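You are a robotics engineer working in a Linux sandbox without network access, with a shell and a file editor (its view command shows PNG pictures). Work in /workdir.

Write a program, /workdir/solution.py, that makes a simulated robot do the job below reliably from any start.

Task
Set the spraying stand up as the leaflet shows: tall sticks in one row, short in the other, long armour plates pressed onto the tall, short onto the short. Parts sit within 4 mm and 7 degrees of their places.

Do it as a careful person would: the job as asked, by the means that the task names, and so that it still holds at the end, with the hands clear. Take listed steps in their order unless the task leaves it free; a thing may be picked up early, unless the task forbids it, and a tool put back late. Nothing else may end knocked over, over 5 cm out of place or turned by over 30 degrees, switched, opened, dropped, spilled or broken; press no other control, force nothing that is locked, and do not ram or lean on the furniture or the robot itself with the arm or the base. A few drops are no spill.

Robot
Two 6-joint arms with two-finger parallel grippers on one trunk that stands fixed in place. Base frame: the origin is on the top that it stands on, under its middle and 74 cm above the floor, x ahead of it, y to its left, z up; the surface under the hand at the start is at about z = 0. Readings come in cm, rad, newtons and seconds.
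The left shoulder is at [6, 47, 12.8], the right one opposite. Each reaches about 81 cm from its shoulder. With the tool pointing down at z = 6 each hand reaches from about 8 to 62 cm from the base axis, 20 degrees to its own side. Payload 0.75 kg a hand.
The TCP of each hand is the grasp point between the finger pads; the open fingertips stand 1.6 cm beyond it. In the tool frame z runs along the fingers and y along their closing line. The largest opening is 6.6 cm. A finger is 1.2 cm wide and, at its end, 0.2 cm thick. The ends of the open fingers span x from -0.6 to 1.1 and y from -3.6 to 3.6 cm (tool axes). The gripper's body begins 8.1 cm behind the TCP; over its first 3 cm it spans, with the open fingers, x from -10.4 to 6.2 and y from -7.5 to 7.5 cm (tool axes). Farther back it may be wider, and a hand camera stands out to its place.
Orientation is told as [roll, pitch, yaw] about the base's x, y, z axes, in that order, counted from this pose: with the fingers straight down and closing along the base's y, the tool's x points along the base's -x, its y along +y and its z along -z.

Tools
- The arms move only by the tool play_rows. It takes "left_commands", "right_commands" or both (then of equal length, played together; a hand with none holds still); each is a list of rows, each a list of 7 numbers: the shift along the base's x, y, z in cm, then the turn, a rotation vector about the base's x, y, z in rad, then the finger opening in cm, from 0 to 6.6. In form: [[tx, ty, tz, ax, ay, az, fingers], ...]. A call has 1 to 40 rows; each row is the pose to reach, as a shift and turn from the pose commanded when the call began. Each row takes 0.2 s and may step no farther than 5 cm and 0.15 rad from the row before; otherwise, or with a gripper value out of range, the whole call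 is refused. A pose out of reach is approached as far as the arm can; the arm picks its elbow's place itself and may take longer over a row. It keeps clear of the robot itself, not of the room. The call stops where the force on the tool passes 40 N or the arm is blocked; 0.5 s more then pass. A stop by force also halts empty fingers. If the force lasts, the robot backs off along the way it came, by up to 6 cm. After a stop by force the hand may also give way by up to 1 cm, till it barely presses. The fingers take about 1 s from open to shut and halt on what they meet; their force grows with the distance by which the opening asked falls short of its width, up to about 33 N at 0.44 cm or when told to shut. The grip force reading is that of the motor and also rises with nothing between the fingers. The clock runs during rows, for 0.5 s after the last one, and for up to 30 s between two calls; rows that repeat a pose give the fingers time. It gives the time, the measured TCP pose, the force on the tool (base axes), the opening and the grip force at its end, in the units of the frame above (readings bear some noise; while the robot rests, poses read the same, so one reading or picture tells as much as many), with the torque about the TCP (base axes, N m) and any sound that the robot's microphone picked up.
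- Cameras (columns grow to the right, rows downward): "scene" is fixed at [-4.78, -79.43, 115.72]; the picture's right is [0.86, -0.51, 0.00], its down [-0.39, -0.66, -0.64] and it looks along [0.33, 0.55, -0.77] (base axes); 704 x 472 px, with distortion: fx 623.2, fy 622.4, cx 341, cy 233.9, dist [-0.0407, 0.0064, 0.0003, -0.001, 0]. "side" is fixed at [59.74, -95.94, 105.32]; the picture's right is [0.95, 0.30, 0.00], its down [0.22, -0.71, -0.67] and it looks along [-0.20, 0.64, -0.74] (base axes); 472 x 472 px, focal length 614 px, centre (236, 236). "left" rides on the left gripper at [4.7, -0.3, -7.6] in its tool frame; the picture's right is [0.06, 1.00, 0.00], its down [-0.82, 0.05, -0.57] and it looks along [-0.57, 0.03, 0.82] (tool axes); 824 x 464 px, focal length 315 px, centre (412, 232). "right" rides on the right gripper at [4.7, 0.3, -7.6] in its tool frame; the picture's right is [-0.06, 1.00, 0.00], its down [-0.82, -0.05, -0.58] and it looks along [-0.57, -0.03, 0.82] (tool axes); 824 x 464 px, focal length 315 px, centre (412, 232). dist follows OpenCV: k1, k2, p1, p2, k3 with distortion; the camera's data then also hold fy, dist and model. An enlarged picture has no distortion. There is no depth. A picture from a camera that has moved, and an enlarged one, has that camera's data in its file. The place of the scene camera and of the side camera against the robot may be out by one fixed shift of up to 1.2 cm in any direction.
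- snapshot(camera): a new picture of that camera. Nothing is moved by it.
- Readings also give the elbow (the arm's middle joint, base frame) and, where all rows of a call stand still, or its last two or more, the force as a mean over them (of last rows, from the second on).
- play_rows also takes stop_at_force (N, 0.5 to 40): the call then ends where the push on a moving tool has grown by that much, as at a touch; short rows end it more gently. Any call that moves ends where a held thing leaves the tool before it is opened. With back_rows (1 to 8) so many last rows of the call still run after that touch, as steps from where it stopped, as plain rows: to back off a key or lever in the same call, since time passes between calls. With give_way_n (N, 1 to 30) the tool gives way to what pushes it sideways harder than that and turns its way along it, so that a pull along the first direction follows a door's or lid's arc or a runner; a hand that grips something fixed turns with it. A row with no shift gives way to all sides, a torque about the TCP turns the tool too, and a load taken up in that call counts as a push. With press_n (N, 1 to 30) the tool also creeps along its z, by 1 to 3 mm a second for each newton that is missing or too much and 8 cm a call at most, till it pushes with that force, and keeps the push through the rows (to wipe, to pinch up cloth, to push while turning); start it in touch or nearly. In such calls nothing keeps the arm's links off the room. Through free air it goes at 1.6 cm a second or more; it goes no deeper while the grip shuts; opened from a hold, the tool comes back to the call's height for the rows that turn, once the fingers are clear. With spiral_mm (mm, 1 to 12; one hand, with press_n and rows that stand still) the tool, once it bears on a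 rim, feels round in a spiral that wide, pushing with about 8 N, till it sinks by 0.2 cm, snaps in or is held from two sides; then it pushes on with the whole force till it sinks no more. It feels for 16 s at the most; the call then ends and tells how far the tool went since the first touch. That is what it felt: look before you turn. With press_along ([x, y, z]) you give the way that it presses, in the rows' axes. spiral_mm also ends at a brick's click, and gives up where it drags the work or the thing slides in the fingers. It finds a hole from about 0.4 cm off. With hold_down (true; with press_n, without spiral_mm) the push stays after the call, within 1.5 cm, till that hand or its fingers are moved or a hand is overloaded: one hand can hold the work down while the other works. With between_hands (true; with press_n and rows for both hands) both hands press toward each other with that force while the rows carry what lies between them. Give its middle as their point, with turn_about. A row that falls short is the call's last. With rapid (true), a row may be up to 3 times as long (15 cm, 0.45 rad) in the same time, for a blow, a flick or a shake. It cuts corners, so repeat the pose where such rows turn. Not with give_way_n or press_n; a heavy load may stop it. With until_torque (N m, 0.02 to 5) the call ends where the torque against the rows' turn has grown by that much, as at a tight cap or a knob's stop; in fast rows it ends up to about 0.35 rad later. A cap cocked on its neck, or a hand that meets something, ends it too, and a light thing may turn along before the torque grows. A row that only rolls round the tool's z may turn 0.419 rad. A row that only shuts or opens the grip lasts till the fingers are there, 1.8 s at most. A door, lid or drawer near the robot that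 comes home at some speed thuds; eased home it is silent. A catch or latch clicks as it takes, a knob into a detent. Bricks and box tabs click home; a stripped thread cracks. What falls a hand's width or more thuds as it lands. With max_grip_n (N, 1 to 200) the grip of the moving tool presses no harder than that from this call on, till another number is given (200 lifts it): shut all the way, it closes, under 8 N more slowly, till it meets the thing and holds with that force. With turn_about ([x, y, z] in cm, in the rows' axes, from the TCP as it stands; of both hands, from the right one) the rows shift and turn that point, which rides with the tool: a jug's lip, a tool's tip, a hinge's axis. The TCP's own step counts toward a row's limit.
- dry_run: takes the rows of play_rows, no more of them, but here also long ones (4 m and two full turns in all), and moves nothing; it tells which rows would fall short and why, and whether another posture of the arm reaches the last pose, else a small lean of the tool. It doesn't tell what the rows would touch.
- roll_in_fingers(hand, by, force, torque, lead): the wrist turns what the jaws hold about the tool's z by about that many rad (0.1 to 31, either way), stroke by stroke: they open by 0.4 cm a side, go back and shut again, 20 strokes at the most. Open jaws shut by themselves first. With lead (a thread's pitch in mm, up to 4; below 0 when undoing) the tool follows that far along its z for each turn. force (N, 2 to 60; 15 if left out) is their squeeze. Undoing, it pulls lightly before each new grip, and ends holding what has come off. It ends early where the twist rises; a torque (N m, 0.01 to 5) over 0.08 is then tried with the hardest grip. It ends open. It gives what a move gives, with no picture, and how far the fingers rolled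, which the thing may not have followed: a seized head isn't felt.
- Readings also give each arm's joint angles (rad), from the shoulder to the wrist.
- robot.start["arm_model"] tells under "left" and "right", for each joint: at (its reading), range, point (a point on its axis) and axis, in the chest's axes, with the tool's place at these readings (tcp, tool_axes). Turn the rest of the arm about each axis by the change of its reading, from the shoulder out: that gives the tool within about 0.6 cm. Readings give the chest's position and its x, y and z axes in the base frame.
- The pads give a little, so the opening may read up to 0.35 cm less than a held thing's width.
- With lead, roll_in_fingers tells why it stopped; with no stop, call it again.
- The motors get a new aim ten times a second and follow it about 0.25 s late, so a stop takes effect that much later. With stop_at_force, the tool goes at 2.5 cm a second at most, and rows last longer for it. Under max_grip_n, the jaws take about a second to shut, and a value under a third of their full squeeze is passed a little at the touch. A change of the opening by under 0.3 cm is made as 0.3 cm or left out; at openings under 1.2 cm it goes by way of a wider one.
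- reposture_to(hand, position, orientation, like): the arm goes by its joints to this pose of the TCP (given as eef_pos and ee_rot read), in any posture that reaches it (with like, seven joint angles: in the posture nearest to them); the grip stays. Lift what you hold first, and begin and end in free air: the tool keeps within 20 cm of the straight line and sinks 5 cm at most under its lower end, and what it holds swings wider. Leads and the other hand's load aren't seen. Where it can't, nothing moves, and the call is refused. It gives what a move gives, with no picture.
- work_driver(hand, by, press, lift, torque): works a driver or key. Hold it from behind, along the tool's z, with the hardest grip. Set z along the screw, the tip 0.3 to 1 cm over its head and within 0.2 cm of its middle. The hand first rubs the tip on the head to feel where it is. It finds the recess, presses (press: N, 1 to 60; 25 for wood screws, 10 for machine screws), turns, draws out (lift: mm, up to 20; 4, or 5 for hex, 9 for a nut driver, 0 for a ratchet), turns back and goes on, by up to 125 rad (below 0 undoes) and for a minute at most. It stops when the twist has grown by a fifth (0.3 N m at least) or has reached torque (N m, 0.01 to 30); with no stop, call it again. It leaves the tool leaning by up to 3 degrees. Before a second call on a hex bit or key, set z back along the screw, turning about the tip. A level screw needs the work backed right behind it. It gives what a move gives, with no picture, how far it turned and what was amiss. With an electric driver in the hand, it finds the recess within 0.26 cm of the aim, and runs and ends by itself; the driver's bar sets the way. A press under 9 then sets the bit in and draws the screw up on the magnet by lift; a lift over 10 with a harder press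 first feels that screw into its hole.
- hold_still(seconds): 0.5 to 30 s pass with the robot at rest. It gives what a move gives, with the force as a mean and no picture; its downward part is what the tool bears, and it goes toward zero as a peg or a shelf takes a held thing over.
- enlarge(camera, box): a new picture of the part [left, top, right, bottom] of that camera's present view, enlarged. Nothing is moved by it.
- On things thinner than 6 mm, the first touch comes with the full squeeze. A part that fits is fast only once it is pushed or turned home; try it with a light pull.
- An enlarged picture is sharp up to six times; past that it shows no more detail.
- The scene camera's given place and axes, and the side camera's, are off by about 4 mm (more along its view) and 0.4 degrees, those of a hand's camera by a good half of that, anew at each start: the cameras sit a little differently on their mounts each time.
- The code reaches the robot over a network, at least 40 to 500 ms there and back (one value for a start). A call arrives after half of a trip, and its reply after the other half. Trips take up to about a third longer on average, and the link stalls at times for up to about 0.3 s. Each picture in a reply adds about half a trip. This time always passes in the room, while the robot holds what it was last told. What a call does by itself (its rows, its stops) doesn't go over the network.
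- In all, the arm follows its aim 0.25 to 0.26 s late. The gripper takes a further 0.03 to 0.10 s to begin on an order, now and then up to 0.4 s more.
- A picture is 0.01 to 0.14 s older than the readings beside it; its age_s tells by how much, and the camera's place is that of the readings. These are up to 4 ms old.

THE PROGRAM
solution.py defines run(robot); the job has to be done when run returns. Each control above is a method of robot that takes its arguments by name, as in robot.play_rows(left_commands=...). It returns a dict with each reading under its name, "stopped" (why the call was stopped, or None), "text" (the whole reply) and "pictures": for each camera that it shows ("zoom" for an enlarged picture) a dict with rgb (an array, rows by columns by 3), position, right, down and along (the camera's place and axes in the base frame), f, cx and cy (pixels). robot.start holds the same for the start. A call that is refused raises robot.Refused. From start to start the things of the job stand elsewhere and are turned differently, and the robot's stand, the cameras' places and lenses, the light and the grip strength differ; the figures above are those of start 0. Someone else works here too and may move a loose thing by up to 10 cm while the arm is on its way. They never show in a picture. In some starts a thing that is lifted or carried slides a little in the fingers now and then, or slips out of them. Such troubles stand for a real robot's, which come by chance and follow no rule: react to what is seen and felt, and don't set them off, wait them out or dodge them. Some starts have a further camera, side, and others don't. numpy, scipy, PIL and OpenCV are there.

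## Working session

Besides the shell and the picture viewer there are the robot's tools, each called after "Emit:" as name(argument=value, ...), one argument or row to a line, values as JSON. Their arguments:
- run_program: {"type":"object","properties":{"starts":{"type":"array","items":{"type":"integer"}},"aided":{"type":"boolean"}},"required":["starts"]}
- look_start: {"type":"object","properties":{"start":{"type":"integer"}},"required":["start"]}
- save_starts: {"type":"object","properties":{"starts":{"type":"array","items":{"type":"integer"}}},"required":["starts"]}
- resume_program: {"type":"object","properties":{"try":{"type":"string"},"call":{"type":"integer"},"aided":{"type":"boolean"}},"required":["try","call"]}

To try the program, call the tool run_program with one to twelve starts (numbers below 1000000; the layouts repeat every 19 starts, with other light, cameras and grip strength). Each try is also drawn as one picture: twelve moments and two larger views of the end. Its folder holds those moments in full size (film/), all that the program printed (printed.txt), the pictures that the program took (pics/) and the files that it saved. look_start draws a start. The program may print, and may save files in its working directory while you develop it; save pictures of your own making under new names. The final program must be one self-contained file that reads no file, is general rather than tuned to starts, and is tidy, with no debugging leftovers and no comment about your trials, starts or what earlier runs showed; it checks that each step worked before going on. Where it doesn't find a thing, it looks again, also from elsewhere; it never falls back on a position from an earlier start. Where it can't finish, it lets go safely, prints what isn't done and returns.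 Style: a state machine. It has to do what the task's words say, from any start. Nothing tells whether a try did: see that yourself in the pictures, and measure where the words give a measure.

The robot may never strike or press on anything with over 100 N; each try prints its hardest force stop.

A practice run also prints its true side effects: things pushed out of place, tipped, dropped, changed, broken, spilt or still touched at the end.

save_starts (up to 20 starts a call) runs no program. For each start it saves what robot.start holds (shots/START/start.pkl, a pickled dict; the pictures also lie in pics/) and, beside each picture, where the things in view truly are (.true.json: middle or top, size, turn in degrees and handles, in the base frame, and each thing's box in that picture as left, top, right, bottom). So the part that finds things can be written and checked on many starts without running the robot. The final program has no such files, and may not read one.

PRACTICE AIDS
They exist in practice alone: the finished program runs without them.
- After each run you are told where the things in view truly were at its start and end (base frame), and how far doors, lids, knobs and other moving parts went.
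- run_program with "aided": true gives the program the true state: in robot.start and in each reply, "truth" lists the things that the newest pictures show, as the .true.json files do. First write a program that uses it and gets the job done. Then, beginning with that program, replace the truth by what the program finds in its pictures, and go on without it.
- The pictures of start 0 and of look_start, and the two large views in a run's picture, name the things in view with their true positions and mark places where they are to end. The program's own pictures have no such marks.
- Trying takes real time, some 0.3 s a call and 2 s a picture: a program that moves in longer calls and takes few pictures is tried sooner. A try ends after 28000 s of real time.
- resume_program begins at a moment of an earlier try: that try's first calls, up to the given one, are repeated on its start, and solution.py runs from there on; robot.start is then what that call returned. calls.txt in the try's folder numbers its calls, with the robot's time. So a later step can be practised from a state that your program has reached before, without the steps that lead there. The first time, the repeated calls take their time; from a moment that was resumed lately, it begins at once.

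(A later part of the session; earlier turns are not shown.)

```bash
cd /workdir && cat src/60_world.py src/80_hold.py
```

```text
# -------------------------------------------------------------------- world

class World:
    """What is known of the table: its fixtures, the loose parts and the parts on the stand."""
    TABLE_LOW, TABLE_HIGH = np.array([2.0, -58.0]), np.array([66.0, 58.0])
    ARM_BASE_HALF, MAST_HALF = (10.0, 10.0, 1.2), (5.0, 5.0, 3.0)
    ARM_BASE_GUARD, MAST_GUARD = (11.3, 11.1, 8.7), (6.3, 6.3, 6.9)

    def __init__(self, calibration, mat, arms):
        self.calibration, self.mat, self.arms = calibration, mat, arms
        self.racks = {}
        self.leaflet = None
        self.loose = []
        self.mounted = {}
        self.failed_grasps = []
        self.cells = np.mgrid[self.TABLE_LOW[0]:self.TABLE_HIGH[0]:2.5, self.TABLE_LOW[1]:self.TABLE_HIGH[1]:2.5,
                              0:1].reshape(3, -1).T
        self.unseen, self.doubts = np.zeros((2, len(self.cells)))

    def seat(self, kind, hole):
        """The pose in which a part belongs."""
        return self.calibration.stand @ flat_pose(*HOLES[hole, :2], 90 * DEG, STAND_TOP + kind.seat)

    def grounds(self):
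        """The boxes on which parts can lie."""
        stand = self.calibration.stand
        table = pose((40, 0, -5)), (200, 200, 5)
        boxes = [table, (self.mat, (*MAT_HALF, MAT_TOP)), (stand, (*STAND_HALF, STAND_TOP))]
        for side in (-1, 1):
            boxes.append((stand @ pose((side * (STAND_HALF[0] + 0.6), 0, 1.3)), (0.6, 2.7, 0.6)))
            boxes.append((stand @ pose((0, side * (STAND_HALF[1] + 0.6), 1.3)), (2.7, 0.6, 0.6)))
        return boxes + [(rack, RACK_HALF) for rack in self.racks.values()]

    def _leaflet_card(self, begin=-1.0):
        """The leaflet's face from so far above its foot; until it is found, one that may be anywhere behind the mat."""
        foot = self.mat @ pose((MAT_HALF[0] + 2, 0, 0)) if self.leaflet is None else self.leaflet
        width = LEAFLET_WIDTH + (20 if self.leaflet is None else 1)
        slope = pose((0, 0, 0.5), rot(-EY * LEAFLET_SLOPE))
        half = (LEAFLET_LENGTH - begin) / 2
        return foot @ slope @ pose((begin + half, 0, -1.5)), (half, width / 2, 1.5)

    def fixtures(self):
        boxes = [self._leaflet_card(), (pose((0, 0, 3)), self.MAST_HALF), (pose((0, 0, 60)), (2.5, 2.5, 60))]
        for x, y, _ in (arm.kin.shoulder for arm in self.arms):
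            boxes += [(pose((x, y, 1.2)), self.ARM_BASE_HALF), (pose((x, y, 7)), (6, 6, 7))]
        return boxes

    def guards(self):
        """The boxes round the robot's body that its controller lets no hand enter, going by its own readings."""
        return [(pose(), self.MAST_GUARD)] + [(pose(arm.kin.shoulder * [1, 1, 0]), half) for arm in self.arms
                                              for half in (self.ARM_BASE_GUARD, (5.8, 5.8, 17.0))]

    def part_boxes(self, without=None):
        return [(part.T, part.kind.half) for part in [*self.loose, *self.mounted.values()] if part is not without]

    def solids(self, without=None):
        return Solids(self.grounds() + self.fixtures() + self.part_boxes(without))

    def is_ready(self, kind, place):
        """Whether a part can go there now: the place is free and, on the stand, a plate finds its stick."""
        bare = isinstance(kind, Plate) and place.mount and (kind.stick, place.mount[1]) not in self.mounted
        return not bare and self.is_free(kind, place.T)

    def is_free(self, kind, T, only=None):
        """Whether a part could take this pose without touching a loose one, or only this one."""
        boxes = [(part.T, part.kind.half) for part in self.loose if only in (None, part)]
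        return not boxes or (Solids(boxes).distance(apply(T, kind.balls[:, :3])) - kind.balls[:, 3]).min() > -0.35

    def open_places(self, kind):
        """The places on the stand that still wait for a part of this kind."""
        return [Place(self.seat(kind, hole), mount=(kind, hole)) for hole in STEPS[kind]
                if (kind, hole) not in self.mounted]

    def free_spots(self, kind):
        """A few points on the mat, between the arms, with room round them for a part."""
        spots = apply(self.mat, [(x, y, MAT_TOP + 1) for x in (-11, -8, -5) for y in np.arange(-20, 21, 2.5)])
        room = Solids(self.grounds()[2:] + self.part_boxes()).distance(spots) - kind.half.max()
        merit = np.where(room > 1.2, np.minimum(room, 3.5) - 0.25 * np.abs(spots[:, 1]), -np.inf)
        for _ in range(3):
            if np.isfinite(merit.max()):
                spot = spots[merit.argmax()]
                merit[np.linalg.norm(spots - spot, axis=1) < 4.5] = -np.inf
                yield spot

    def holes_for(self, kind):
        """The open places of this kind on the stand and, for a stick, those in the racks."""
        holes = [hole for rack in self.racks.values() for hole in apply(rack, RACK_HOLES) if isinstance(kind, Stick)]
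        places = [Place(pose(hole + kind.seat * EZ), in_hole=True) for hole in holes] + self.open_places(kind)
        return [place for place in places if self.is_ready(kind, place)]

    def resting_places(self, kind, upright=False):
        """Where a part can be put down for the time being: in empty holes and on the mat."""
        places = [Place(place.T, in_hole=True) for place in self.holes_for(kind) if isinstance(kind, Stick)]
        places += [Place(pose((*spot[:2], MAT_TOP + np.abs(rest[2]) @ kind.half), rot(EZ * yaw * DEG) @ rest))
                   for spot in self.free_spots(kind) for rest in kind.RESTS
                   for yaw in range(0, 180 if rest[2, 2] > 0.9 else 360, 30)]
        places.sort(key=lambda place: place.T[2, 2] < 0.9)
        return [place for place in places if place.T[2, 2] > 0.9 or not upright]

    def skew(self, mount):
        """By how much a mounted part was last seen turned out of line."""
        return offset(self.seat(*mount), self.mounted[mount].T)[5]

    def missing(self, kind):
        """How many parts of this kind are neither mounted nor known to lie somewhere."""
        return len(self.open_places(kind)) - sum(part.kind is kind for part in self.loose)

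    def suspect(self, point=None):
        """Marks the table as worth another search: most of all round this point, else round the mat."""
        self.cells[:, 2] = Solids(self.grounds()).height(self.cells) + 0.8
        if point is None:
            away = np.linalg.norm(np.maximum(np.abs(apply(inv(self.mat), self.cells))[:, :2] - MAT_HALF, 0), axis=1)
        else:
            away = np.linalg.norm(self.cells[:, :2] - point[:2], axis=1)
        exposed = Solids(self.fixtures()).hit(self.cells + 40 * EZ, -EZ) > 40
        self.unseen = np.maximum(self.unseen, exposed / (1 + (away / 9) ** 2) ** 1.5)

    def forget(self, part):
        if part in self.loose:
            self.loose.remove(part)
            self.suspect(part.centre)

    def strike_off(self, mount):
        """Notes that a mounted part is gone from its place."""
        if mount in self.mounted:
            self.suspect(self.mounted.pop(mount).centre)

    def _cover(self, view):
        rays = self.cells - view.eye
        around = view.shows(self.cells + circle(np.zeros(3), 2.0, 6)[0][:, None]).mean(0)
        shown = around ** 2 * view.shows(self.cells) * (self.solids().hit(view.eye, rays) > 1)
        self.unseen *= 1 - 0.95 * shown * ramp(rays @ view.T[:3, 2], 55, 20) * steepness(view.eye, self.cells)

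    def sight(self, view, centre, radius, without=None):
        """The view cropped to a place, with all that stands before it masked out; None if out of the picture."""
        crop = view.cropped(centre, radius)
        if crop is not None:
            grid, (height, width) = crop.pixel_grid(3), crop.rgb.shape[:2]
            rays = unit(crop.rays(grid))
            depth = self.solids(without).hit(crop.eye, rays)
            nearer = depth < rays @ (centre - crop.eye)
            met = crop.eye + np.where(nearer, depth, 0)[..., None] * rays
            table_behind = np.any(np.abs(apply(inv(self.mat), crop.on_level(grid, 0.0))[..., :2]) > MAT_HALF, -1)
            hidden = (nearer & (met[..., 2] > centre[2] - 0.2) & (np.linalg.norm(met - centre, axis=-1) > 1.0)
                      & (table_behind | (met[..., 2] > MAT_TOP + 0.1)))
            bare = depth >= Solids(self.grounds()).hit(crop.eye, rays)
            hidden, bare = (mask.repeat(3, 0).repeat(3, 1)[:height, :width] for mask in (hidden, bare))
            crop.masks["free"][hidden] = 0
            crop.masks["bare"] = grown(bare.astype(np.uint8) * 255, -3)
        return crop

    def sight_of(self, view, part, share=0.7):
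        """The same for a part; None unless this share of it shows."""
        sight = self.sight(view, part.centre, max(np.linalg.norm(part.kind.half), 2.5) + 0.6, part)
        shown = sight is not None and sight.shows(part.kind.core(part.T)).mean() > share
        return sight if shown else None

    def is_sunk(self, kind, T):
        """Whether this is a stick with its whole peg in a hole."""
        tip = apply(T, -kind.half * EZ)
        return isinstance(kind, Stick) and T[2, 2] > PLUMB and Solids(self.grounds()).height(tip) - tip[2] > 1.1

    def fit_resting(self, kind, T, sights):
        """Fits a part that is mounted, stands or leans in a hole, stands or lies on the ground, or leans on an edge."""
        centre, grounds = T[:3, 3], Solids(self.grounds())
        if isinstance(kind, Plate) and centre[2] > STAND_TOP + kind.seat - 1:
            return fit_pose(kind, T, sights, pose(centre), (0.3, 0.3, 0.2, 2 * DEG, 2 * DEG, 0.5))
        if isinstance(kind, Stick) and T[2, 2] > PLUMB:
            foot = pose((*centre[:2], grounds.height(centre)))
            start = shifted(foot, (kind.seat if self.is_sunk(kind, T) else kind.half[2]) * EZ)
            return fit_pose(kind, start, sights, foot, (0.7, 0.7, 0.1, DEG, DEG, 1e-3))
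        if isinstance(kind, Stick) and T[2, 2] > STEEP:
            rim = T @ pose((kind.CAUGHT - kind.half[2]) * EZ)
            return fit_pose(kind, T, sights, rim, (0.1, 0.1, 0.2, 5 * DEG, 5 * DEG, 1e-3))
        levels = grounds.height(apply(T, LATTICE * (kind.half + 0.4)))
        ground = levels[np.abs(levels - centre[2] + kind.depth(T)).argmin()]
        level = pose(centre, kind.levelled(T[:3, :3]))
        leaning = np.ptp(levels) > 0.1 and not is_near(T, level, 1, 6 * DEG)
        T, give = (T, 7 * DEG) if leaning else (level, 0.7 * DEG)
        for _ in range(1 + leaning):
            T = shifted(T, (ground + kind.depth(T) - T[2, 3]) * EZ)
            fit = fit_pose(kind, T, sights, pose(T[:3, 3]), (2, 2, 0.04 + 0.06 * leaning, give, give, 0.5))
            T = fit.T
        return fit

    def _is_borne(self, fit):
        """Whether a loose part could rest like that: not sunk in the ground, and with something under its middle."""
        if fit.T[2, 3] > STAND_TOP + fit.kind.seat - 1 or (isinstance(fit.kind, Stick) and fit.T[2, 2] > STEEP):
            return True
        points = apply(fit.T, LATTICE * fit.kind.half)
        gaps = Solids(self.grounds()).distance(points)
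        feet = points[gaps < 0.3, :2] - fit.T[:2, 3]
        return gaps.min() > -0.35 and len(feet) > 0 and (feet @ compass(8).T).max(0).min() > -0.3

    def _best_fit(self, guesses, sights):
        """The likeliest of these guesses, fitted."""
        fits = [self.fit_resting(kind, T, sights) for kind, T in guesses]
        weights = np.array([min(sight.scale_at(fits[0].T[:3, 3]), 20) for sight in sights]) ** 2
        costs = [np.average([fit.kind.mismatch(sight, fit.T) for sight in sights], weights=weights)
                 - 0.3 * fit.found + 0.3 * (not self._is_borne(fit)) + 0.03 * fit.kind.oddness(fit.T) for fit in fits]
        return fits[np.argmin(costs)]

    def _unexplained(self, view, colour, without=None):
        """The view with all masked out that known things account for; the leaflet's margin is plain grey."""
        known, rest = view.blank(), copy.copy(view)
        for T, half in [self._leaflet_card(-1.0 if colour == "grey" else 3.0)] + self.part_boxes(without):
            view.silhouette(apply(T, np.mgrid[-1:1:9j, -1:1:9j, -1:1:2j].reshape(3, -1).T * half), known)
        for hole in apply(self.calibration.stand, HOLES):
            view.silhouette(circle(hole, RING_RADIUS + 0.1, 10)[0], known)
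        rest.masks = dict(view.masks, free=view.masks["free"] & ~grown(known, 1))
        return rest

    def _blobs(self, view, colour):
        """Outlines of the patches of this colour, and the ground under each."""
        patches = (view.masks[colour] & view.masks["free"] > 127).astype(np.uint8)
        grounds = Solids([(shifted(T, 0.6 * EZ), half) for T, half in self.grounds()])
        for contour in cv2.findContours(grown(grown(patches, -1), 1), cv2.RETR_EXTERNAL, cv2.CHAIN_APPROX_NONE)[0]:
            blob = contour[:, 0].astype(float)
            ray = view.rays(blob.mean(0))
            if ray[2] > -0.3 * np.linalg.norm(ray):
                continue
            point = view.eye + grounds.hit(view.eye, ray) * ray
            scale = view.scale_at(point)
            if (scale > 6 and 0.7 < cv2.contourArea(contour) / scale ** 2 < 22
                    and np.all(point[:2] > self.TABLE_LOW) and np.all(point[:2] < self.TABLE_HIGH)):
                yield blob, point

    def _stick_guesses(self, view, point, kind):
        """The likeliest poses of a stick that shows before this point: lying, on its peg, or in a hole."""
        grounds, taken = Solids(self.grounds()), {hole for _, hole in self.mounted}
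        holes = [hole for k, hole in enumerate(apply(self.calibration.stand, HOLES)) if k not in taken]
        holes += [hole for rack in self.racks.values() for hole in apply(rack, RACK_HOLES)]
        near = [hole for hole in holes
                if np.linalg.norm(np.cross(hole + kind.half * EZ - point, unit(view.eye - point))) < kind.half[2] + 1]
        in_hole = [kind.guess_in_hole(view, near)] if near else []
        return [*kind.guesses(view, point, grounds), kind.guess_on_peg(view, point, grounds), *in_hole]

    def _guesses(self, view, blob, point, colour):
        """The likeliest kinds and poses for a blob: flat on each level near it, or leaning from one to another."""
        kinds = [kind for kind in STEPS if kind.colour == colour]
        if isinstance(kinds[0], Stick):
            return [(kinds[0], T) for T in self._stick_guesses(view, point, kinds[0])]
        ring, _, outward = circle(point, 2.2, 24)
        levels = Solids(self.grounds()).height(ring).round(1)
        supports = [(level, np.eye(3)) for level in np.unique(levels)]
        if len(supports) > 1:
            axis = unit(np.cross(levels @ outward, EZ))
            supports += [(levels.min(), rot(axis * lean * DEG)) for lean in (13, 27)]
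        guesses = []
        for ground, tilt in supports:
            ranked = sorted(guesses_from_blob(view, blob, ground, tilt, kinds), key=lambda guess: guess[0])
            guesses += [guess for guess in ranked if guess[0] < ranked[0][0] + 0.1][:8]
        return [(kind, T) for error, kind, T in guesses if error < 0.35]

    @staticmethod
    def _credible(fit, sight):
        return fit.seen > 0.55 and fit.found > 0.55 and fit.kind.shows_in(sight, fit.T)

    def study(self, part, view):
        """Judges anew what a loose part is and how it lies; tells whether it is there and known well enough."""
        sight = self.sight_of(view, part)
        if sight is None:
            return isinstance(part.kind, Stick) and part.best_scale > 10
        guesses = [(part.kind, part.T)]
        if not self.is_sunk(part.kind, part.T):
            rest = self._unexplained(view, part.kind.colour, part)
            for blob, point in self._blobs(rest, part.kind.colour):
                gap = point - part.centre
                steep = isinstance(part.kind, Stick) and part.upright
                if np.linalg.norm(np.cross(gap, unit(view.eye - point)) if steep else gap) < 2:
                    guesses += self._guesses(rest, blob, point, part.kind.colour)
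        sights = [sight] + part.sights
        fit = self._best_fit(guesses, sights)
        if not self._credible(fit, sight) and part.sights:
            sights = [sight]
            fit = self._best_fit(guesses, sights)
        if not self._credible(fit, sight):
            return False
        part.kind, part.T = fit.kind, closest_twin(fit.kind, fit.T, part.T)
        part.sights = sights[:1] + sorted(sights[1:], key=lambda old: -old.scale_at(part.centre))[:2]
        return True

    def _fit_seated(self, kind, seat, sight):
        """Fits a plate on its pin, however it is turned there, or a stick in its hole, even if it leans."""
        if isinstance(kind, Plate):
            return self._best_fit([(kind, seat @ flat_pose(0, 0, turn * DEG))
                                   for turn in (0, -20, 20, -45, 45, 70, -70)], [sight])
        plumb, other = (self.fit_resting(kind, T, [sight])
                        for T in (seat, kind.guess_in_hole(sight, [apply(seat, -kind.seat * EZ)])))
        return other if other.found > plumb.found + 0.12 and self._credible(other, sight) else plumb

    def verify(self, mount, view):
        """Whether the view shows a mounted part well, and at its place; one that is plainly gone is struck off."""
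        part, seat = self.mounted[mount], self.seat(*mount)
        part.T = seat @ flat_pose(0, 0, self.skew(mount))
        sight, plate = self.sight_of(view, part), isinstance(part.kind, Plate)
        if sight is None or sight.scale_at(part.centre) < 10 or (plate and steepness(view.eye, part.centre) < 0.75):
            return False
        fit = self._fit_seated(part.kind, seat, sight)
        if self._credible(fit, sight) and np.linalg.norm(fit.T[:3, 3] - seat[:3, 3]) < 0.7:
            part.T = closest_twin(part.kind, fit.T, seat)
            return True
        if part.kind.presence(sight, seat) < 0.3:
            self.strike_off(mount)
        return False

    def _presence(self, view, part, share=0.7):
        """How much of a part shows its colour where it should be, and the sight; nan where the view can't tell."""
        sight = self.sight_of(view, part, share)
        if sight is None or sight.scale_at(part.centre) < 6 or part.kind.end_on(part.T, view.eye):
            return np.nan, None
        return part.kind.presence(sight, part.T), sight

    def _scan_seats(self, view):
        """Keeps track of the bare sticks on the stand, and finds parts that got into a hole or onto a pin unnoticed."""
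        for (kind, hole), part in list(self.mounted.items()):
            if isinstance(kind, Stick) and sum(other == hole for _, other in self.mounted) == 1:
                presence, sight = self._presence(view, part, share=0.45)
                if presence < 0.28 or (presence < 0.65 and self._fit_seated(kind, part.T, sight).T[2, 2] < PLUMB):
                    self.strike_off((kind, hole))
        for kind in STEPS:
            for place in self.holes_for(kind) if self.missing(kind) > 0 else []:
                presence, sight = self._presence(view, Part(kind, place.T))
                if presence > (0.6 if isinstance(kind, Stick) else 0.4):
                    fit = self._fit_seated(kind, place.T, sight)
                    self._add(fit, sight, place.mount if fit.T[2, 2] > PLUMB else None)

    def scan(self, view):
        """Drops the parts that are gone, refines the loose ones that show well and adds new ones."""
        self._cover(view)
        for part in list(self.loose):
            presence, sight = self._presence(view, part)
            if presence < 0.15:
                self.forget(part)
            elif sight:
                closer = sight.scale_at(part.centre) > (0.8 if isinstance(part.kind, Plate) else 1.5) * part.best_scale
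                if closer or len(part.sights) < 2:
                    self.study(part, view)
        self._scan_seats(view)
        for colour in [kind.colour for kind in (TALL_STICK, SHORT_STICK) if self.missing(kind) > 0] + [Plate.colour]:
            rest = self._unexplained(view, colour)
            for blob, point in self._blobs(rest, colour):
                guesses = self._guesses(rest, blob, point, colour)
                sight = self.sight(view, point, 3.0 if colour == "grey" else 6.0) if guesses else None
                if sight is not None:
                    self._add(self._best_fit(guesses, [sight]), sight)

    def add_rack(self, kind, rack, views):
        """Takes in a rack and the sticks that stand in it, and sets the rack right by them."""
        self.racks[kind] = rack
        parts = [Part(kind, pose(hole + kind.seat * EZ)) for hole in apply(rack, RACK_HOLES)]
        self.loose += parts
        shifts = []
        for part in parts:
            sights = [sight for sight in (self.sight_of(view, part) for view in views) if sight is not None]
            part.sights = sorted(sights, key=lambda sight: -sight.scale_at(part.centre))[:3]
            if part.sights:
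                fit = self.fit_resting(kind, part.T, part.sights)
                shifts.append(fit.T[:3, 3] - part.centre)
                part.T = fit.T
        if shifts:
            self.racks[kind] = shifted(rack, np.median(shifts, 0) * [1, 1, 0])

    def _add(self, fit, sight, mount=None):
        """Takes in a new part; if it does not show well enough, its place is marked for a closer look."""
        if Solids(self.part_boxes() + self.fixtures()).distance(fit.kind.core(fit.T)).min() < -0.1:
            return
        part = Part(fit.kind, fit.T, [sight])
        vague = isinstance(fit.kind, Plate) and (fit.seen < 0.75 or fit.found < 0.7 or not self._is_borne(fit))
        if vague or not self._credible(fit, sight):
            cell = np.linalg.norm(self.cells - part.centre, axis=1).argmin()
            self.doubts[cell] += 1
            self.unseen[cell] += (3 + 17 * ramp(fit.found, 0.4, 0.9)) / self.doubts[cell] ** 2
        elif mount:
            self.mounted[mount] = part
        else:
            self.loose.append(part)


# ------------------------------------------------------- a part in the fingers

class Hold:
    """A part between the fingers; T is its pose in the tool's axes."""
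    PADS = pose((0.15, 0, 0.9))

    def __init__(self, arm, part, width):
        self.arm, self.part, self.kind, self.width = arm, part, part.kind, width
        self.T = inv(arm.tool) @ part.T
        self.T[1, 3] = 0.0
        if isinstance(self.kind, Stick):
            axis = unit(self.T[:3, 2] * [1, 0, 1])
            self.T[:3, :3] = np.c_[np.cross(EY, axis), EY, axis]
            self.pinch = apply(self.T, apply(inv(self.T), self.PADS[:3, 3]) * EZ)
        self.taken = self.T
        self.attempts, self.snaps = 0, arm.snaps

    @property
    def snapped(self):
        """Whether the part has been heard to click home."""
        return self.arm.snaps > self.snaps

    @property
    def lost(self):
        return self.arm.opening < 0.6

    @property
    def square(self):
        """Whether the opening is what the part's width lets expect."""
        return abs(self.arm.opening + 0.12 - self.width) < 0.14

    @property
    def firm(self):
        """Whether the part is held so that it can be mounted."""
        return isinstance(self.kind, Stick) or (abs(self.T[1, 1]) > np.cos(7 * DEG) and self.T[2, 2] < -0.5
                                                and abs(apply(inv(self.T), self.PADS[:3, 3])[0]) < 1.0)

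    @property
    def foot(self):
        """The middle of the part's underside, in the tool's axes."""
        return apply(self.T, -self.kind.half * EZ)

    def balls(self):
        own = np.c_[apply(self.T, self.kind.balls[:, :3]), self.kind.balls[:, 3]]
        return np.vstack([hand_balls(self.width), own])

    def _fit_stick(self, view):
        """A stick slides along itself and swings about the pads: its coloured run tells how far."""
        kind = self.kind
        across, _, along = apply(inv(self.T), self.pinch)
        start, pinch = view.tool @ self.T @ pose(across * EX), along * EZ
        fit = fit_pose(kind, start, [view], start @ pose(pinch), (1e-3, 0.25, 1e-3, 3 * DEG, 1e-3, 1e-3), (0.3, 0.15))
        if not view.shows(apply(fit.T, kind.low * EZ)):
            return fit
        pivot = fit.T @ pose(pinch)
        turns, slides = (grid.ravel() for grid in np.meshgrid(np.arange(-40, 40.1, 1) * DEG, np.arange(-3, 3, 0.1)))
        depths = np.array([-0.4, -0.2, -0.1, 0.1, 0.2, 0.4, 0.8, 1.5])
        front = np.sign(apply(inv(pivot), view.eye)[0]) * 0.4
        probes = np.array([(front, y, z) for y in (-0.45, 0.45) for z in np.r_[kind.low + depths, kind.high - depths]])
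        points = apply(pivot, (probes - pinch + slides[:, None, None] * EZ) @ rot(np.outer(turns, EY)).swapaxes(1, 2))
        wrong = np.where(view.shows(points), np.abs(view.colour_at(kind.colour, points) - np.tile(depths > 0, 4)), 0.15)
        k = np.argmin(wrong.sum(1) + 0.6 * np.abs(slides) + 3 * np.abs(turns))
        frame = pivot @ pose(rotation=rot(EY * turns[k]))
        sigma = (0.2, 0.25, 0.5, 3 * DEG, 10 * DEG, 1e-3)
        return fit_pose(kind, frame @ pose(slides[k] * EZ - pinch), [view], frame, sigma, (0.25, 0.12, 0.12))

    def _fit_plate(self, view):
        pads = view.tool @ self.PADS
        askew = 1.5 * DEG if self.square else 15 * DEG
        sigma = (0.25, 0.1 if self.square else 0.25, 0.25, askew, 8 * DEG, askew)

        def fitted(step):
            start = nudged(pads, np.array(step, float)) @ inv(self.PADS) @ self.taken
            return fit_pose(self.kind, start, [view], pads, sigma, (0.4, 0.2, 0.1))

        fit = fitted([0] * 6)
        if fit.found < 0.9:
            steps = [(x, 0, z, 0, turn * DEG, 0) for x in (-0.7, 0, 0.7) for z in (-0.7, 0, 0.7)
                     for turn in (-25, 0, 25)]
            other = max(map(fitted, steps), key=lambda fit: fit.found * fit.seen)
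            if other.found * other.seen > fit.found * fit.seen + 0.15:
                fit, self.taken = other, inv(view.tool) @ other.T
        return fit

    def measure(self, view, world):
        """Fits the part's pose in the fingers anew, and hides it in the view; tells whether it showed."""
        whole = copy.copy(view)
        whole.masks = dict(view.masks, free=np.pad(~view.blank()[2:-2, 2:-2], 2))
        sight = world.sight(whole, apply(view.tool, self.T[:3, 3]), self.kind.half.max() + 4) or whole
        fit = self._fit_stick(sight) if isinstance(self.kind, Stick) else self._fit_plate(sight)
        stick_stays = isinstance(self.kind, Stick) and is_near(view.tool @ self.T, fit.T, 0.15, 2 * DEG)
        shown = fit.found > (0.25 if stick_stays else 0.5)
        if shown:
            self.T = inv(view.tool) @ fit.T
        box = apply(view.tool @ self.T, CORNERS * (self.kind.half + 0.3))
        view.masks["free"] = view.masks["free"] & ~view.silhouette(box)
        return shown
```

```bash
cd /workdir && cat src/20_kin.py src/25_arm.py; cat dev/g3.py dev/fault3.py dev/dbg.py
```

```text
# -------------------------------------------------------------- kinematics

class Kinematics:
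    """Forward and inverse kinematics of one arm, for stacks of postures."""
    MOVING = [0, 1, 3, 4, 5, 6]

    def __init__(self, model, chest):
        self.q0 = np.array(model["at"])[self.MOVING]
        self.limits = np.array(model["range"])[self.MOVING]
        self.points = np.array(model["point"])[self.MOVING] + chest
        self.axes = unit(np.array(model["axis"])[self.MOVING])
        self.tool = pose(np.array(model["tcp"]) + chest, orthonormal(model["tool_axes"]))
        self.cross = np.array([np.cross(np.eye(3), axis) for axis in self.axes])
        self.shoulder, elbow, wrist = self.points[[1, 2, 4]]
        self.wrist_in_tool = apply(inv(self.tool), wrist)
        outward = unit((wrist - self.shoulder) * [1, 1, 0])
        bones = np.array([elbow - self.shoulder, wrist - elbow])
        self.lengths = np.linalg.norm(bones, axis=1)
        upper, fore = np.arctan2(bones[:, 2], bones @ outward)
        self.angles0 = np.array([np.arctan2(outward[1], outward[0]), upper, fore - upper])
        self.signs = np.sign([self.axes[0, 2], *(self.axes[1:3] @ np.cross(outward, EZ))])
        self.bend0 = angle_about(self.axes[4], self.axes[3], self.axes[5])

    def _turn(self, joint, angle):
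        K, angle = self.cross[joint], np.asarray(angle)[..., None, None]
        return np.eye(3) + np.sin(angle) * K + (1 - np.cos(angle)) * (K @ K)

    def chain(self, q):
        """Tool poses, and a point and the axis of every joint."""
        q = np.asarray(q, float)
        R = np.broadcast_to(np.eye(3), q.shape[:-1] + (3, 3))
        t = np.zeros(q.shape[:-1] + (3,))
        points, axes = [], []
        for j in range(6):
            points.append(R @ self.points[j] + t)
            axes.append(R @ self.axes[j])
            R = R @ self._turn(j, q[..., j] - self.q0[j])
            t = points[-1] - R @ self.points[j]
        T = np.zeros(q.shape[:-1] + (4, 4))
        T[..., :3, :3], T[..., :3, 3], T[..., 3, 3] = R, t, 1
        return T @ self.tool, np.stack(points, -2), np.stack(axes, -2)

    def forward(self, q):
        return self.chain(q)[0]

    def inverse(self, T):
        """Elbow-up postures for the tool poses T; NaN where out of reach."""
        R = T[..., :3, :3]
        wrist = R @ self.wrist_in_tool + T[..., :3, 3] - self.shoulder
        span = np.linalg.norm(wrist, axis=-1)
        a, b = self.lengths
        with np.errstate(invalid="ignore"):
            upper = np.arcsin(wrist[..., 2] / span) + np.arccos((a * a + span ** 2 - b * b) / (2 * a * span))
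            elbow = -np.arccos((span ** 2 - a * a - b * b) / (2 * a * b))
        angles = np.stack([np.arctan2(wrist[..., 1], wrist[..., 0]), upper, elbow], -1)
        turn = np.zeros(span.shape + (6,))
        turn[..., :3] = wrap(angles - self.angles0) * self.signs
        arm = self._turn(0, turn[..., 0]) @ self._turn(1, turn[..., 1]) @ self._turn(2, turn[..., 2])
        rest = np.swapaxes(arm, -1, -2) @ R @ self.tool[:3, :3].T
        roll_axis = rest @ self.axes[5]
        bend = np.arccos(np.clip(roll_axis @ self.axes[3], -1, 1))
        turn[..., 4] = np.sign(self.bend0) * bend - self.bend0
        bent = self._turn(4, turn[..., 4])
        turn[..., 3] = angle_about(self.axes[3], bent @ self.axes[5], roll_axis)
        rest = np.swapaxes(self._turn(3, turn[..., 3]) @ bent, -1, -2) @ rest
        turn[..., 5] = angle_about(self.axes[5], self.axes[4], rest @ self.axes[4])
        return wrap(self.q0 + turn)

    def comfort(self, q):
        """Least room left (rad) to a joint limit, a stretched elbow or a straight wrist."""
        limits = np.minimum(q - self.limits[:, 0], self.limits[:, 1] - q).min(-1)
        elbow = -(self.angles0[2] + self.signs[2] * (q[..., 2] - self.q0[2])) - 0.35
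        wrist = np.abs(self.bend0 + q[..., 4] - self.q0[4]) - 0.25
        return np.nan_to_num(np.minimum(limits, np.minimum(elbow, wrist)), nan=-9.0)

    def gravity_arms(self, q):
        """Lever of the hand's weight about each joint, in units of 30 cm."""
        T, points, axes = self.chain(q)
        centre = T[..., :3, 3] - 12 * T[..., :3, 2] - 2 * T[..., :3, 0]
        return np.sum(axes * np.cross(centre[..., None, :] - points, -EZ), -1) / 30


class Calibration:
    """Kalman filter over both arms' errors and the stand's place on the mat."""
    OFFSET, SAG, PLAY, BASE, EYE = slice(0, 6), slice(6, 12), slice(12, 18), slice(18, 21), slice(21, 27)
    SIZE = 27
    PLAY_SIGMA = np.array([1.5, 1.5, 1.5, 2.5, 2.5, 3.0]) * 1e-3

    def __init__(self, names, stand):
        per_arm = np.r_[np.array([2, 2, 2, 4, 4, 4]) * DEG, 0, 0.01, 0.01, 0.02, 0.02, 0,
                        self.PLAY_SIGMA, 1.5, 1.5, 0.4, [0.25] * 3, [0.3 * DEG] * 3]
        self.blocks = {name: slice(3 + i * self.SIZE, 3 + (i + 1) * self.SIZE) for i, name in enumerate(names)}
        self.x = np.r_[stand, np.zeros(self.SIZE * len(names))]
        self.P = np.diag(np.r_[0.2, 0.2, 1.0 * DEG, np.tile(per_arm, len(names))] ** 2)

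    @property
    def stand(self):
        return flat_pose(*self.x[:3])

    def errors(self, name):
        return self.x[self.blocks[name]]

    def loosen_stand(self):
        """A push may shift the stand within its cleats."""
        self.P[:3, :3] += np.diag([0.06, 0.06, 0.25 * DEG]) ** 2

    def forget_play(self, name, travel):
        """The play in a joint changes as the arm moves on."""
        keep = np.exp(-(np.abs(travel) + 0.3 * np.abs(travel).max()) / 0.15)
        index = np.arange(len(self.x))[self.blocks[name]][self.PLAY]
        self.x[index] *= keep
        self.P[index] *= keep[:, None]
        self.P[:, index] *= keep
        self.P[index, index] += (1 - keep ** 2) * self.PLAY_SIGMA ** 2


# -------------------------------------------------------------------- arms

WIDE_OPEN = 6.6
FINGER_TIP = 1.65
TIPS = np.array([0.15, 0, FINGER_TIP])
# Cross-sections of a finger in tool axes: z, x from, x to, gap behind the pad, thickness.
FINGER = np.array([[FINGER_TIP, -0.35, 0.7, 0.0, 0.2], [0.0, -1.0, 0.95, 0.05, 0.9], [-2.0, -2.0, 1.45, 0.2, 1.8],
                   [-4.6, -3.2, 2.5, 0.4, 2.7], [-5.6, -3.0, 2.4, 0.4, 2.7]])
# Balls that cover the rest of the hand, in tool axes: x, y, z, radius.
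HAND_BODY = np.array([[x, y, -8.6, 1.7] for x in (-1.4, 1.4) for y in np.linspace(-6.3, 6.3, 8)]
                     + [[4.8, y, -8.7, 1.9] for y in (-0.7, 0.7)] + [[3.2, 0, -11.0, 2.2]]
                     + [[x, 0, -11.7, 3.0] for x in (-4.5, -7.3, -10.0)]
                     + [[0, y, -12.0, 3.3] for y in (-2, 2)] + [[0, 0, -16.0, 3.5], [0, 0, -20.0, 4.0]])


def finger_corners(opening, side, sections=FINGER):
    return np.array([[x, side * (opening / 2 + y), z]
                     for z, x0, x1, y0, y1 in sections for x in (x0, x1) for y in (y0, y1)])


def finger_skin():
    """Small balls spread over the surface of the shut finger on the +y side."""
    balls = []
    for z in (FINGER_TIP, 1.0, 0.3, -0.5, -1.3, -2.2, -3.3, -4.6, -6.2):
        x0, x1, y0, y1 = (np.interp(-z, -FINGER[:, 0], FINGER[:, k]) for k in range(1, 5))
        balls += [[x, y, z, 0.2 * ramp(-z, 0, 4)]
                  for x in np.linspace(x0, x1, int((x1 - x0) / 1.3) + 2) for y in (y0, y1)]
    return np.array(balls)


FINGER_SKIN = finger_skin()


def hand_balls(opening):
    finger = FINGER_SKIN + [0, opening / 2, 0, 0]
    return np.vstack([finger, finger * [1, -1, 1, 1], HAND_BODY])


class Arm:
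    """One arm: where its hand truly is, and moves that allow for the joints' friction and give."""
    FRICTION = np.array([2.5, 10.5, 7.5, 3.0, 3.0, 2.5]) * 1e-3
    STICKING = np.array([0, 1, 1, 0, 0, 0])
    STIFFNESS = np.array([90, 280, 340, 60, 220, 50]) * 100.0

    def __init__(self, robot, name, calibration):
        self.robot, self.name, self.calibration = robot, name, calibration
        start = robot.start
        self.kin = Kinematics(start["arm_model"][name], np.array(start["chest position"]))
        self.side = np.sign(self.kin.shoulder[1])
        self.grip = WIDE_OPEN
        self.snaps = self.looks = 0
        self.drift = 0.1
        self.read(start)
        self.eye = inv(self.kin.forward(self.q)) @ camera_pose(start["pictures"][name])
        self.command = self.q_seen = self.q

    def read(self, reply):
        angles = Rotation.from_euler("xyz", reply[self.name + "_ee_rot"]).as_matrix()
        q = self.kin.inverse(pose(reply[self.name + "_eef_pos"], angles @ tool_rotation(0)))
        joints = np.array(reply[self.name + "_joint angles"])[Kinematics.MOVING]
        self.q = (q + joints) / 2 if np.all(np.abs(q - joints) < 0.02) else joints
        self.opening = reply[self.name + "_opening"]
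        self.snaps += "snap" in str(reply.get("heard", ""))

    def read_camera(self, camera):
        """Takes the joints' state from a picture's camera pose, and averages the camera's place on the hand."""
        self.looks += 1
        if self.looks < 6:
            self.eye = nudged(self.eye, offset(self.eye, inv(self.kin.forward(self.q)) @ camera) / (self.looks + 1))
        q = self.kin.inverse(camera @ inv(self.eye))
        self.q = q if np.all(np.abs(q - self.q) < 0.02) else self.q
        self.calibration.forget_play(self.name, self.q - self.q_seen)
        self.q_seen = self.q

    def _bias(self, q, errors):
        C = Calibration
        return errors[..., C.OFFSET] + errors[..., C.PLAY] + errors[..., C.SAG] * self.kin.gravity_arms(q)

    def tool_at(self, q, errors=None):
        """The true tool pose at these joint readings."""
        errors = self.calibration.errors(self.name) if errors is None else errors
        T = self.kin.forward(q + self._bias(q, errors))
        T[..., :3, 3] += errors[..., Calibration.BASE]
        return T

    def camera_in_tool(self, errors=None):
        errors = self.calibration.errors(self.name) if errors is None else errors
        return nudged(self.eye, errors[Calibration.EYE])

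    @property
    def tool(self):
        return self.tool_at(self.q)

    def joints_for(self, T):
        """The joint readings at which the tool truly has the poses T."""
        errors = self.calibration.errors(self.name)
        q = self.kin.inverse(shifted(np.asarray(T), -errors[Calibration.BASE]))
        return q - self._bias(q - errors[Calibration.OFFSET], errors)

    def bones(self, q):
        """The true tool poses, and the places of shoulder, elbow and wrist."""
        errors = self.calibration.errors(self.name)
        tools, points, _ = self.kin.chain(q + self._bias(q, errors))
        return shifted(tools, errors[Calibration.BASE]), points[..., [1, 2, 4], :] + errors[Calibration.BASE]

    def play(self, commands):
        """Sends joint commands as rows; returns why the call stopped, or None."""
        origin, poses = self.kin.forward(self.command), self.kin.forward(commands)
        rows = np.c_[poses[:, :3, 3] - origin[:3, 3], rotvec(poses[:, :3, :3] @ origin[:3, :3].T),
                     np.full(len(poses), self.grip)]
        reply = self.robot.play_rows(**{self.name + "_commands": rows.tolist()})
        self.read(reply)
        stopped = reply["stopped"] or next((reply[key] for key in reply if "out of reach" in key), None)
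        self.command = self.q if stopped else commands[-1]
        return stopped

    def run(self, commands):
        for part in np.array_split(np.array(commands), -(-len(commands) // 22)):
            stopped = self.play(part)
            if stopped:
                raise Trouble(f"the {self.name} arm was stopped: {stopped}")

    def _eased(self, a, b, speed):
        """Joint commands from a to b, gentle at both ends and within the limits of a row."""
        poses = self.kin.forward(np.linspace(a, b, 21))
        shift = np.linalg.norm(np.diff(poses[:, :3, 3], axis=0), axis=1).max() * 20
        turn = np.linalg.norm(rotvec(poses[1:, :3, :3] @ poses[:-1, :3, :3].swapaxes(1, 2)), axis=1).max() * 20
        count = max(1, int(np.ceil(max(shift / speed, turn / 0.135))))
        pace = np.ones(1) if count == 1 else np.r_[0.5, np.ones(count - 1), 0.5]
        return list(a + (np.cumsum(pace) / pace.sum())[:, None] * (b - a))

    def move(self, waypoints, speed=4.0):
        """Moves through joint waypoints, each command leading its goal by the joint's friction."""
        if not np.all(np.isfinite(waypoints)):
            raise Trouble(f"a pose is out of the {self.name} arm's reach")
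        start = q = self.q
        lead, commands = self.command - q, []
        for goal in waypoints:
            command = q + lead
            lead = lead + (np.sign(goal - q) * self.FRICTION - lead) * ramp(np.abs(goal - q), 0.0008, 0.003)
            commands += self._eased(command, goal + lead, speed)
            q = goal
        lead = lead * self.STICKING
        self.run(commands + commands[-1:] + [q + lead])
        lag = np.clip(self.command - self.q, -self.FRICTION, self.FRICTION)
        self.command = self.q + np.where(np.abs(q - start) > 0.015, lead, lag)

    def glide(self, T, speed=1.5):
        """Moves the tool straight to the pose T."""
        start, way = self.tool, offset(self.tool, T)
        count = int(np.ceil(max(np.linalg.norm(way[:3]) / 1.5, np.linalg.norm(way[3:]) / 0.1, 1)))
        self.move(self.joints_for([nudged(start, way * k / count) for k in range(1, count + 1)]), speed)

    def _levers(self, point):
        """How a point of the tool moves with each joint."""
        tool, pivots, axes = self.kin.chain(self.q)
        return np.cross(axes, apply(tool, point) - pivots).T

    def _sidestep(self, point, target):
        """The change, in the joints that stick least, that brings a point of the tool plumb over target."""
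        ease = np.array([1.0, 0.0, 0.0, 1.5, 2.0, 0.0])
        J = self._levers(point)[:2] * ease
        return ease * (J.T @ np.linalg.solve(J @ J.T + 9 * np.eye(2), (target - apply(self.tool, point))[:2]))

    def trim(self, point, target, tolerance=0.1):
        for _ in range(3):
            if np.linalg.norm((target - apply(self.tool, point))[:2]) > tolerance:
                self.move([self.q + self._sidestep(point, target)], speed=1.0)

    def creep(self, point, target, stride=0.5):
        """Takes a point of the tool up or down to target in short steps that keep it plumb; stops if held up.

        On its way down the arm drifts towards its shoulder, so each step aims farther out by what the last ones missed.
        """
        way, stalls = np.sign(target[2] - apply(self.tool, point)[2]), 0
        outward = (way < 0) * unit((target - self.kin.shoulder) * [1, 1, 0])
        while stalls < 2:
            height = apply(self.tool, point)[2]
            left = way * (target[2] - height)
            if left < 0.12:
                break
            step = left / np.ceil(left / stride) + 0.2 * (stalls > 0 and left > 0.45)
            here, there = self.joints_for([self.tool, shifted(self.tool, way * step * EZ)])
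            self.move([self.q + there - here + 0.8 * self._sidestep(point, target + self.drift * outward)], speed=0.6)
            self.drift = np.clip(self.drift + 0.5 * (target - apply(self.tool, point)) @ outward, -0.1, 0.4)
            stalls = 0 if way * (apply(self.tool, point)[2] - height) > 0.3 * step else stalls + 1

    def settle(self, T, point, speed=1.0):
        """Glides to the pose T and brings a point of the tool to its place there; returns the miss."""
        target = apply(T, point)
        for _ in range(2):
            self.glide(T, speed)
            if abs(apply(self.tool, point)[2] - target[2]) < 0.12:
                break
        self.trim(point, target)
        if abs(apply(self.tool, point)[2] - target[2]) > 0.22:
            self.creep(point, target)
        if apply(self.tool, point)[2] - target[2] > 0.12:
            self.relax()
        return np.linalg.norm(apply(self.tool, point) - target)

    def push(self, point, height, forces):
        """Presses a point of the tool down on something about so high, by each force in turn, and keeps it plumb."""
        tool, start, levers = self.kin.forward(self.q), apply(self.tool, point), self._levers(point)
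        aside, drop = np.zeros(2), min(height - start[2], 0)
        for force in forces:
            give = -levers[2] * force / self.STIFFNESS
            command = (self.kin.inverse(shifted(tool, np.r_[aside, drop]))
                       + give + np.tanh(give / self.FRICTION) * self.FRICTION)
            self.run([(command + self.command) / 2, command, command])
            yield force
            gone = apply(self.tool, point) - start
            aside, drop = aside - 0.5 * gone[:2], gone[2]

    def relax(self):
        self.run(self._eased(self.command, self.q, 1.5))

        self.grip = float(min(opening, WIDE_OPEN))
        self.run([self.command] * 3)


from lv import *
import multiprocessing as mp
L=load('044_start168');E=L[74]
def scene(mx,my,lx,x,y,yaw,holes,plated):
    w,a=world3(E,168);w.calibration.x[3:]=0;w.calibration.x[:3]=(mx+6,my,0);w.mat=flat_pose(mx,my,0)
    w.racks={k:pose((mx+8.65,my+s*26.5,1.75)) for k,s in((TALL_STICK,1),(SHORT_STICK,-1))}
    w.leaflet=flat_pose(mx+lx,my,0)
    w.mounted={(TALL_STICK,h):Part(TALL_STICK,w.seat(TALL_STICK,h)) for h in holes}
    w.mounted.update({(LONG_PLATE,h):Part(LONG_PLATE,w.seat(LONG_PLATE,h)) for h in plated})
    p=Part(TALL_STICK,pose((mx+x,my+y,0.6),rot(EZ*yaw*DEG)@rot(EX*90*DEG)))
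    w.loose=[p]+[Part(SHORT_STICK,pose(h+SHORT_STICK.seat*EZ)) for h in apply(w.racks[SHORT_STICK],RACK_HOLES)]
    return w,p
def cell(a):
    w,p=scene(*a);l=find_handle(w,p,Place(p.T));return l.cost if l else np.inf
def maps():
  with mp.Pool(2) as P:
    for mx,my in((35.4,-5),(35.4,0),(30.4,0)):
      for lx in(18.0,19.3):
        out=[]
        for holes,plated in(((0,1,2),(2,)),((),())):
            X=(15.85,16.3,16.8,17.3,17.8);Y=(-20,-16,-12,-8,-4,0,4,8,12,16,20)
            out.append(np.array(P.map(cell,[(mx,my,lx,x,y,0,holes,plated) for x in X for y in Y])).reshape(len(X),-1))
        print(mx,my,lx)
        for x,a,b in zip(X,*out): print(f'{x:6}',' | '.join(''.join(f'{c:3.0f}' if c<99 else '  .' for c in r) for r in(a,b)))
if __name__=='__main__': maps()


class FaultJob(DevJob):
    """Practice only: lays a tall stick into the gutter behind the stand; it is needed last."""
    def __init__(s,robot):
        super().__init__(robot)
        s.g=np.random.default_rng(int(abs(robot.start['left_eef_pos'][0])*1000+abs(robot.start['right_eef_pos'][1])*100))
        s.phase=0;s.y=s.g.uniform(-7,7);s.x=s.g.uniform(15.5,16.2);s.tries=0
        s.STOP=lambda s: s.phase==3 and not s.world.open_places(TALL_STICK) and s.state is State.CHECK
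    def target(s): return Place(s.world.mat@pose((s.x,s.y,1.45),rot(EX*90*DEG*s.way)))
    def step(s,state):
        w=s.world
        if s.phase==0 and state is State.CHOOSE:
            s.tries+=1
            parts=[p for p in w.loose if p.kind is TALL_STICK];parts=[p for p in parts if not p.upright] or parts
            legs=[]
            for s.way in (1,-1):
                leg=Planner(w,TALL_STICK,parts).route([s.target()])
                if leg: legs.append((leg.cost,s.way,leg))
            if legs and s.tries<6:
                _,s.way,s.leg=min(legs,key=lambda l:l[0]);return State.APPROACH
            builtins.print('no gutter');return State.FINISH
        if s.phase==0 and state is State.RELEASE and np.linalg.norm(s.place.T[:3,3]-s.target().T[:3,3])<0.1:
            s.phase=1;s.note('## GUTTER')
        if s.phase==1 and state is State.CHOOSE:
            if len(w.open_places(TALL_STICK))==1:
                s.phase=3;s.note('## NEEDED',[(apply(inv(w.mat),t['centre']),t['tilt']) for t in s.robot.last['truth'] if 'tall' in t['name'] and t['tilt']>40])
                for p in w.loose: p.failures=0
            else:
                parts=[p for p in w.loose if p.kind is TALL_STICK and p.upright]
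                s.leg=Planner(w,TALL_STICK,parts).route(w.open_places(TALL_STICK));return State.APPROACH
        return super().step(state)
DevJob=FaultJob
Job.MAX_TROUBLES=20


import pickle,time,traceback,builtins
np.set_printoptions(precision=2,suppress=True,linewidth=200)
class Spy:
    def __init__(s,robot): s.r=robot; s.calls=[]; s.start=robot.start; s.Refused=robot.Refused; s.last=robot.start
    def __getattr__(s,n):
        f=getattr(s.r,n)
        def g(**k):
            r=f(**k); s.last=r; s.calls.append((n,k,{a:b for a,b in r.items() if a not in('pictures','text')})); return r
        return g
class DevJob(Job):
    STOP=None
    def __init__(s,robot):
        super().__init__(robot);s.log=[];s.f=open('trace.txt','w');s.state=None;s.t0=time.time()
    def note(s,*a): builtins.print(*a,file=s.f,flush=True)
    def step(s,state):
        s.state=state;t=time.process_time();n=len(s.robot.calls)
        new=super().step(state)
        x=''
        if state is State.CHOOSE and new is State.APPROACH:
            l=s.leg;x=f'{l.arm.name} {l.part.kind.name} {l.part.centre} z{l.part.T[:3,2]} w{l.width} -> {l.place.mount[1] if l.place.mount else l.place.T[:3,3]} cost {l.cost:.1f} z{(l.part.T@l.grasp)[:3,2]}'
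        if state in(State.ORIENT,State.SEARCH) and s.world: x=str([s.world.missing(k) for k in STEPS])
        if s.hold and hasattr(s.hold,'fit'): x+=f' hold {s.hold.T[:3,3]} found {s.hold.fit.found:.2f} seen {s.hold.fit.seen:.2f} miss {np.array(s.miss())}'
        if state is State.CHECK and s.place.mount in s.world.mounted: x=str(offset(s.world.seat(*s.place.mount),s.world.mounted[s.place.mount].T)*[1,1,1,57,57,57])+str(s.world.mounted[s.place.mount].home)
        s.note(f"{state.name}>{new.name} call {n}-{len(s.robot.calls)} look {len(s.log)} t {s.robot.last.get('t')} cpu {time.process_time()-t:.1f} {x}")
        if s.STOP and s.STOP(s): return State.FINISH
        return new
    def look(s):
        v=super().look();w=s.world;h=s.hold
        s.log.append(dict(state=s.state.name,call=len(s.robot.calls),arm=s.arm.name,T=v.T,tool=v.tool,q=s.arm.q,opening=s.arm.opening,marks=v.marks,stand=w.calibration.stand,mat=w.mat,bal=s.balance[s.arm.name],
            racks={k.name:r for k,r in w.racks.items()},leaflet=w.leaflet,loose=[(p.kind.name,p.T) for p in w.loose],mounted=[(k.name,i) for k,i in w.mounted],hold=h and (h.kind.name,h.T,h.width),
            target=s.leg and (s.leg.part.kind.name,s.leg.part.T),truth=s.robot.last.get('truth'),x=w.calibration.x.copy()))
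        return v
def run(robot):
    global print
    job=DevJob(Spy(robot));count=[0]
    def print(*a):
        job.note('##',*a)
        if isinstance(a[0],str) and a[0].startswith(('Could','Not','The')):
            count[0]+=1
            if count[0]<4 or not a[0].startswith('Could'): builtins.print(str(a[0]).split(': ',1)[-1][:70])
    try: job.run()
    except Exception: builtins.print(traceback.format_exc()[-700:]);job.note(traceback.format_exc())
    finally:
        pickle.dump(job.log,open('log.pkl','wb'));pickle.dump(job.robot.calls,open('calls.pkl','wb'));job.f.close()
        builtins.print('real',round(time.time()-job.t0),'cpu',round(time.process_time()),'troubles',job.troubles)
```

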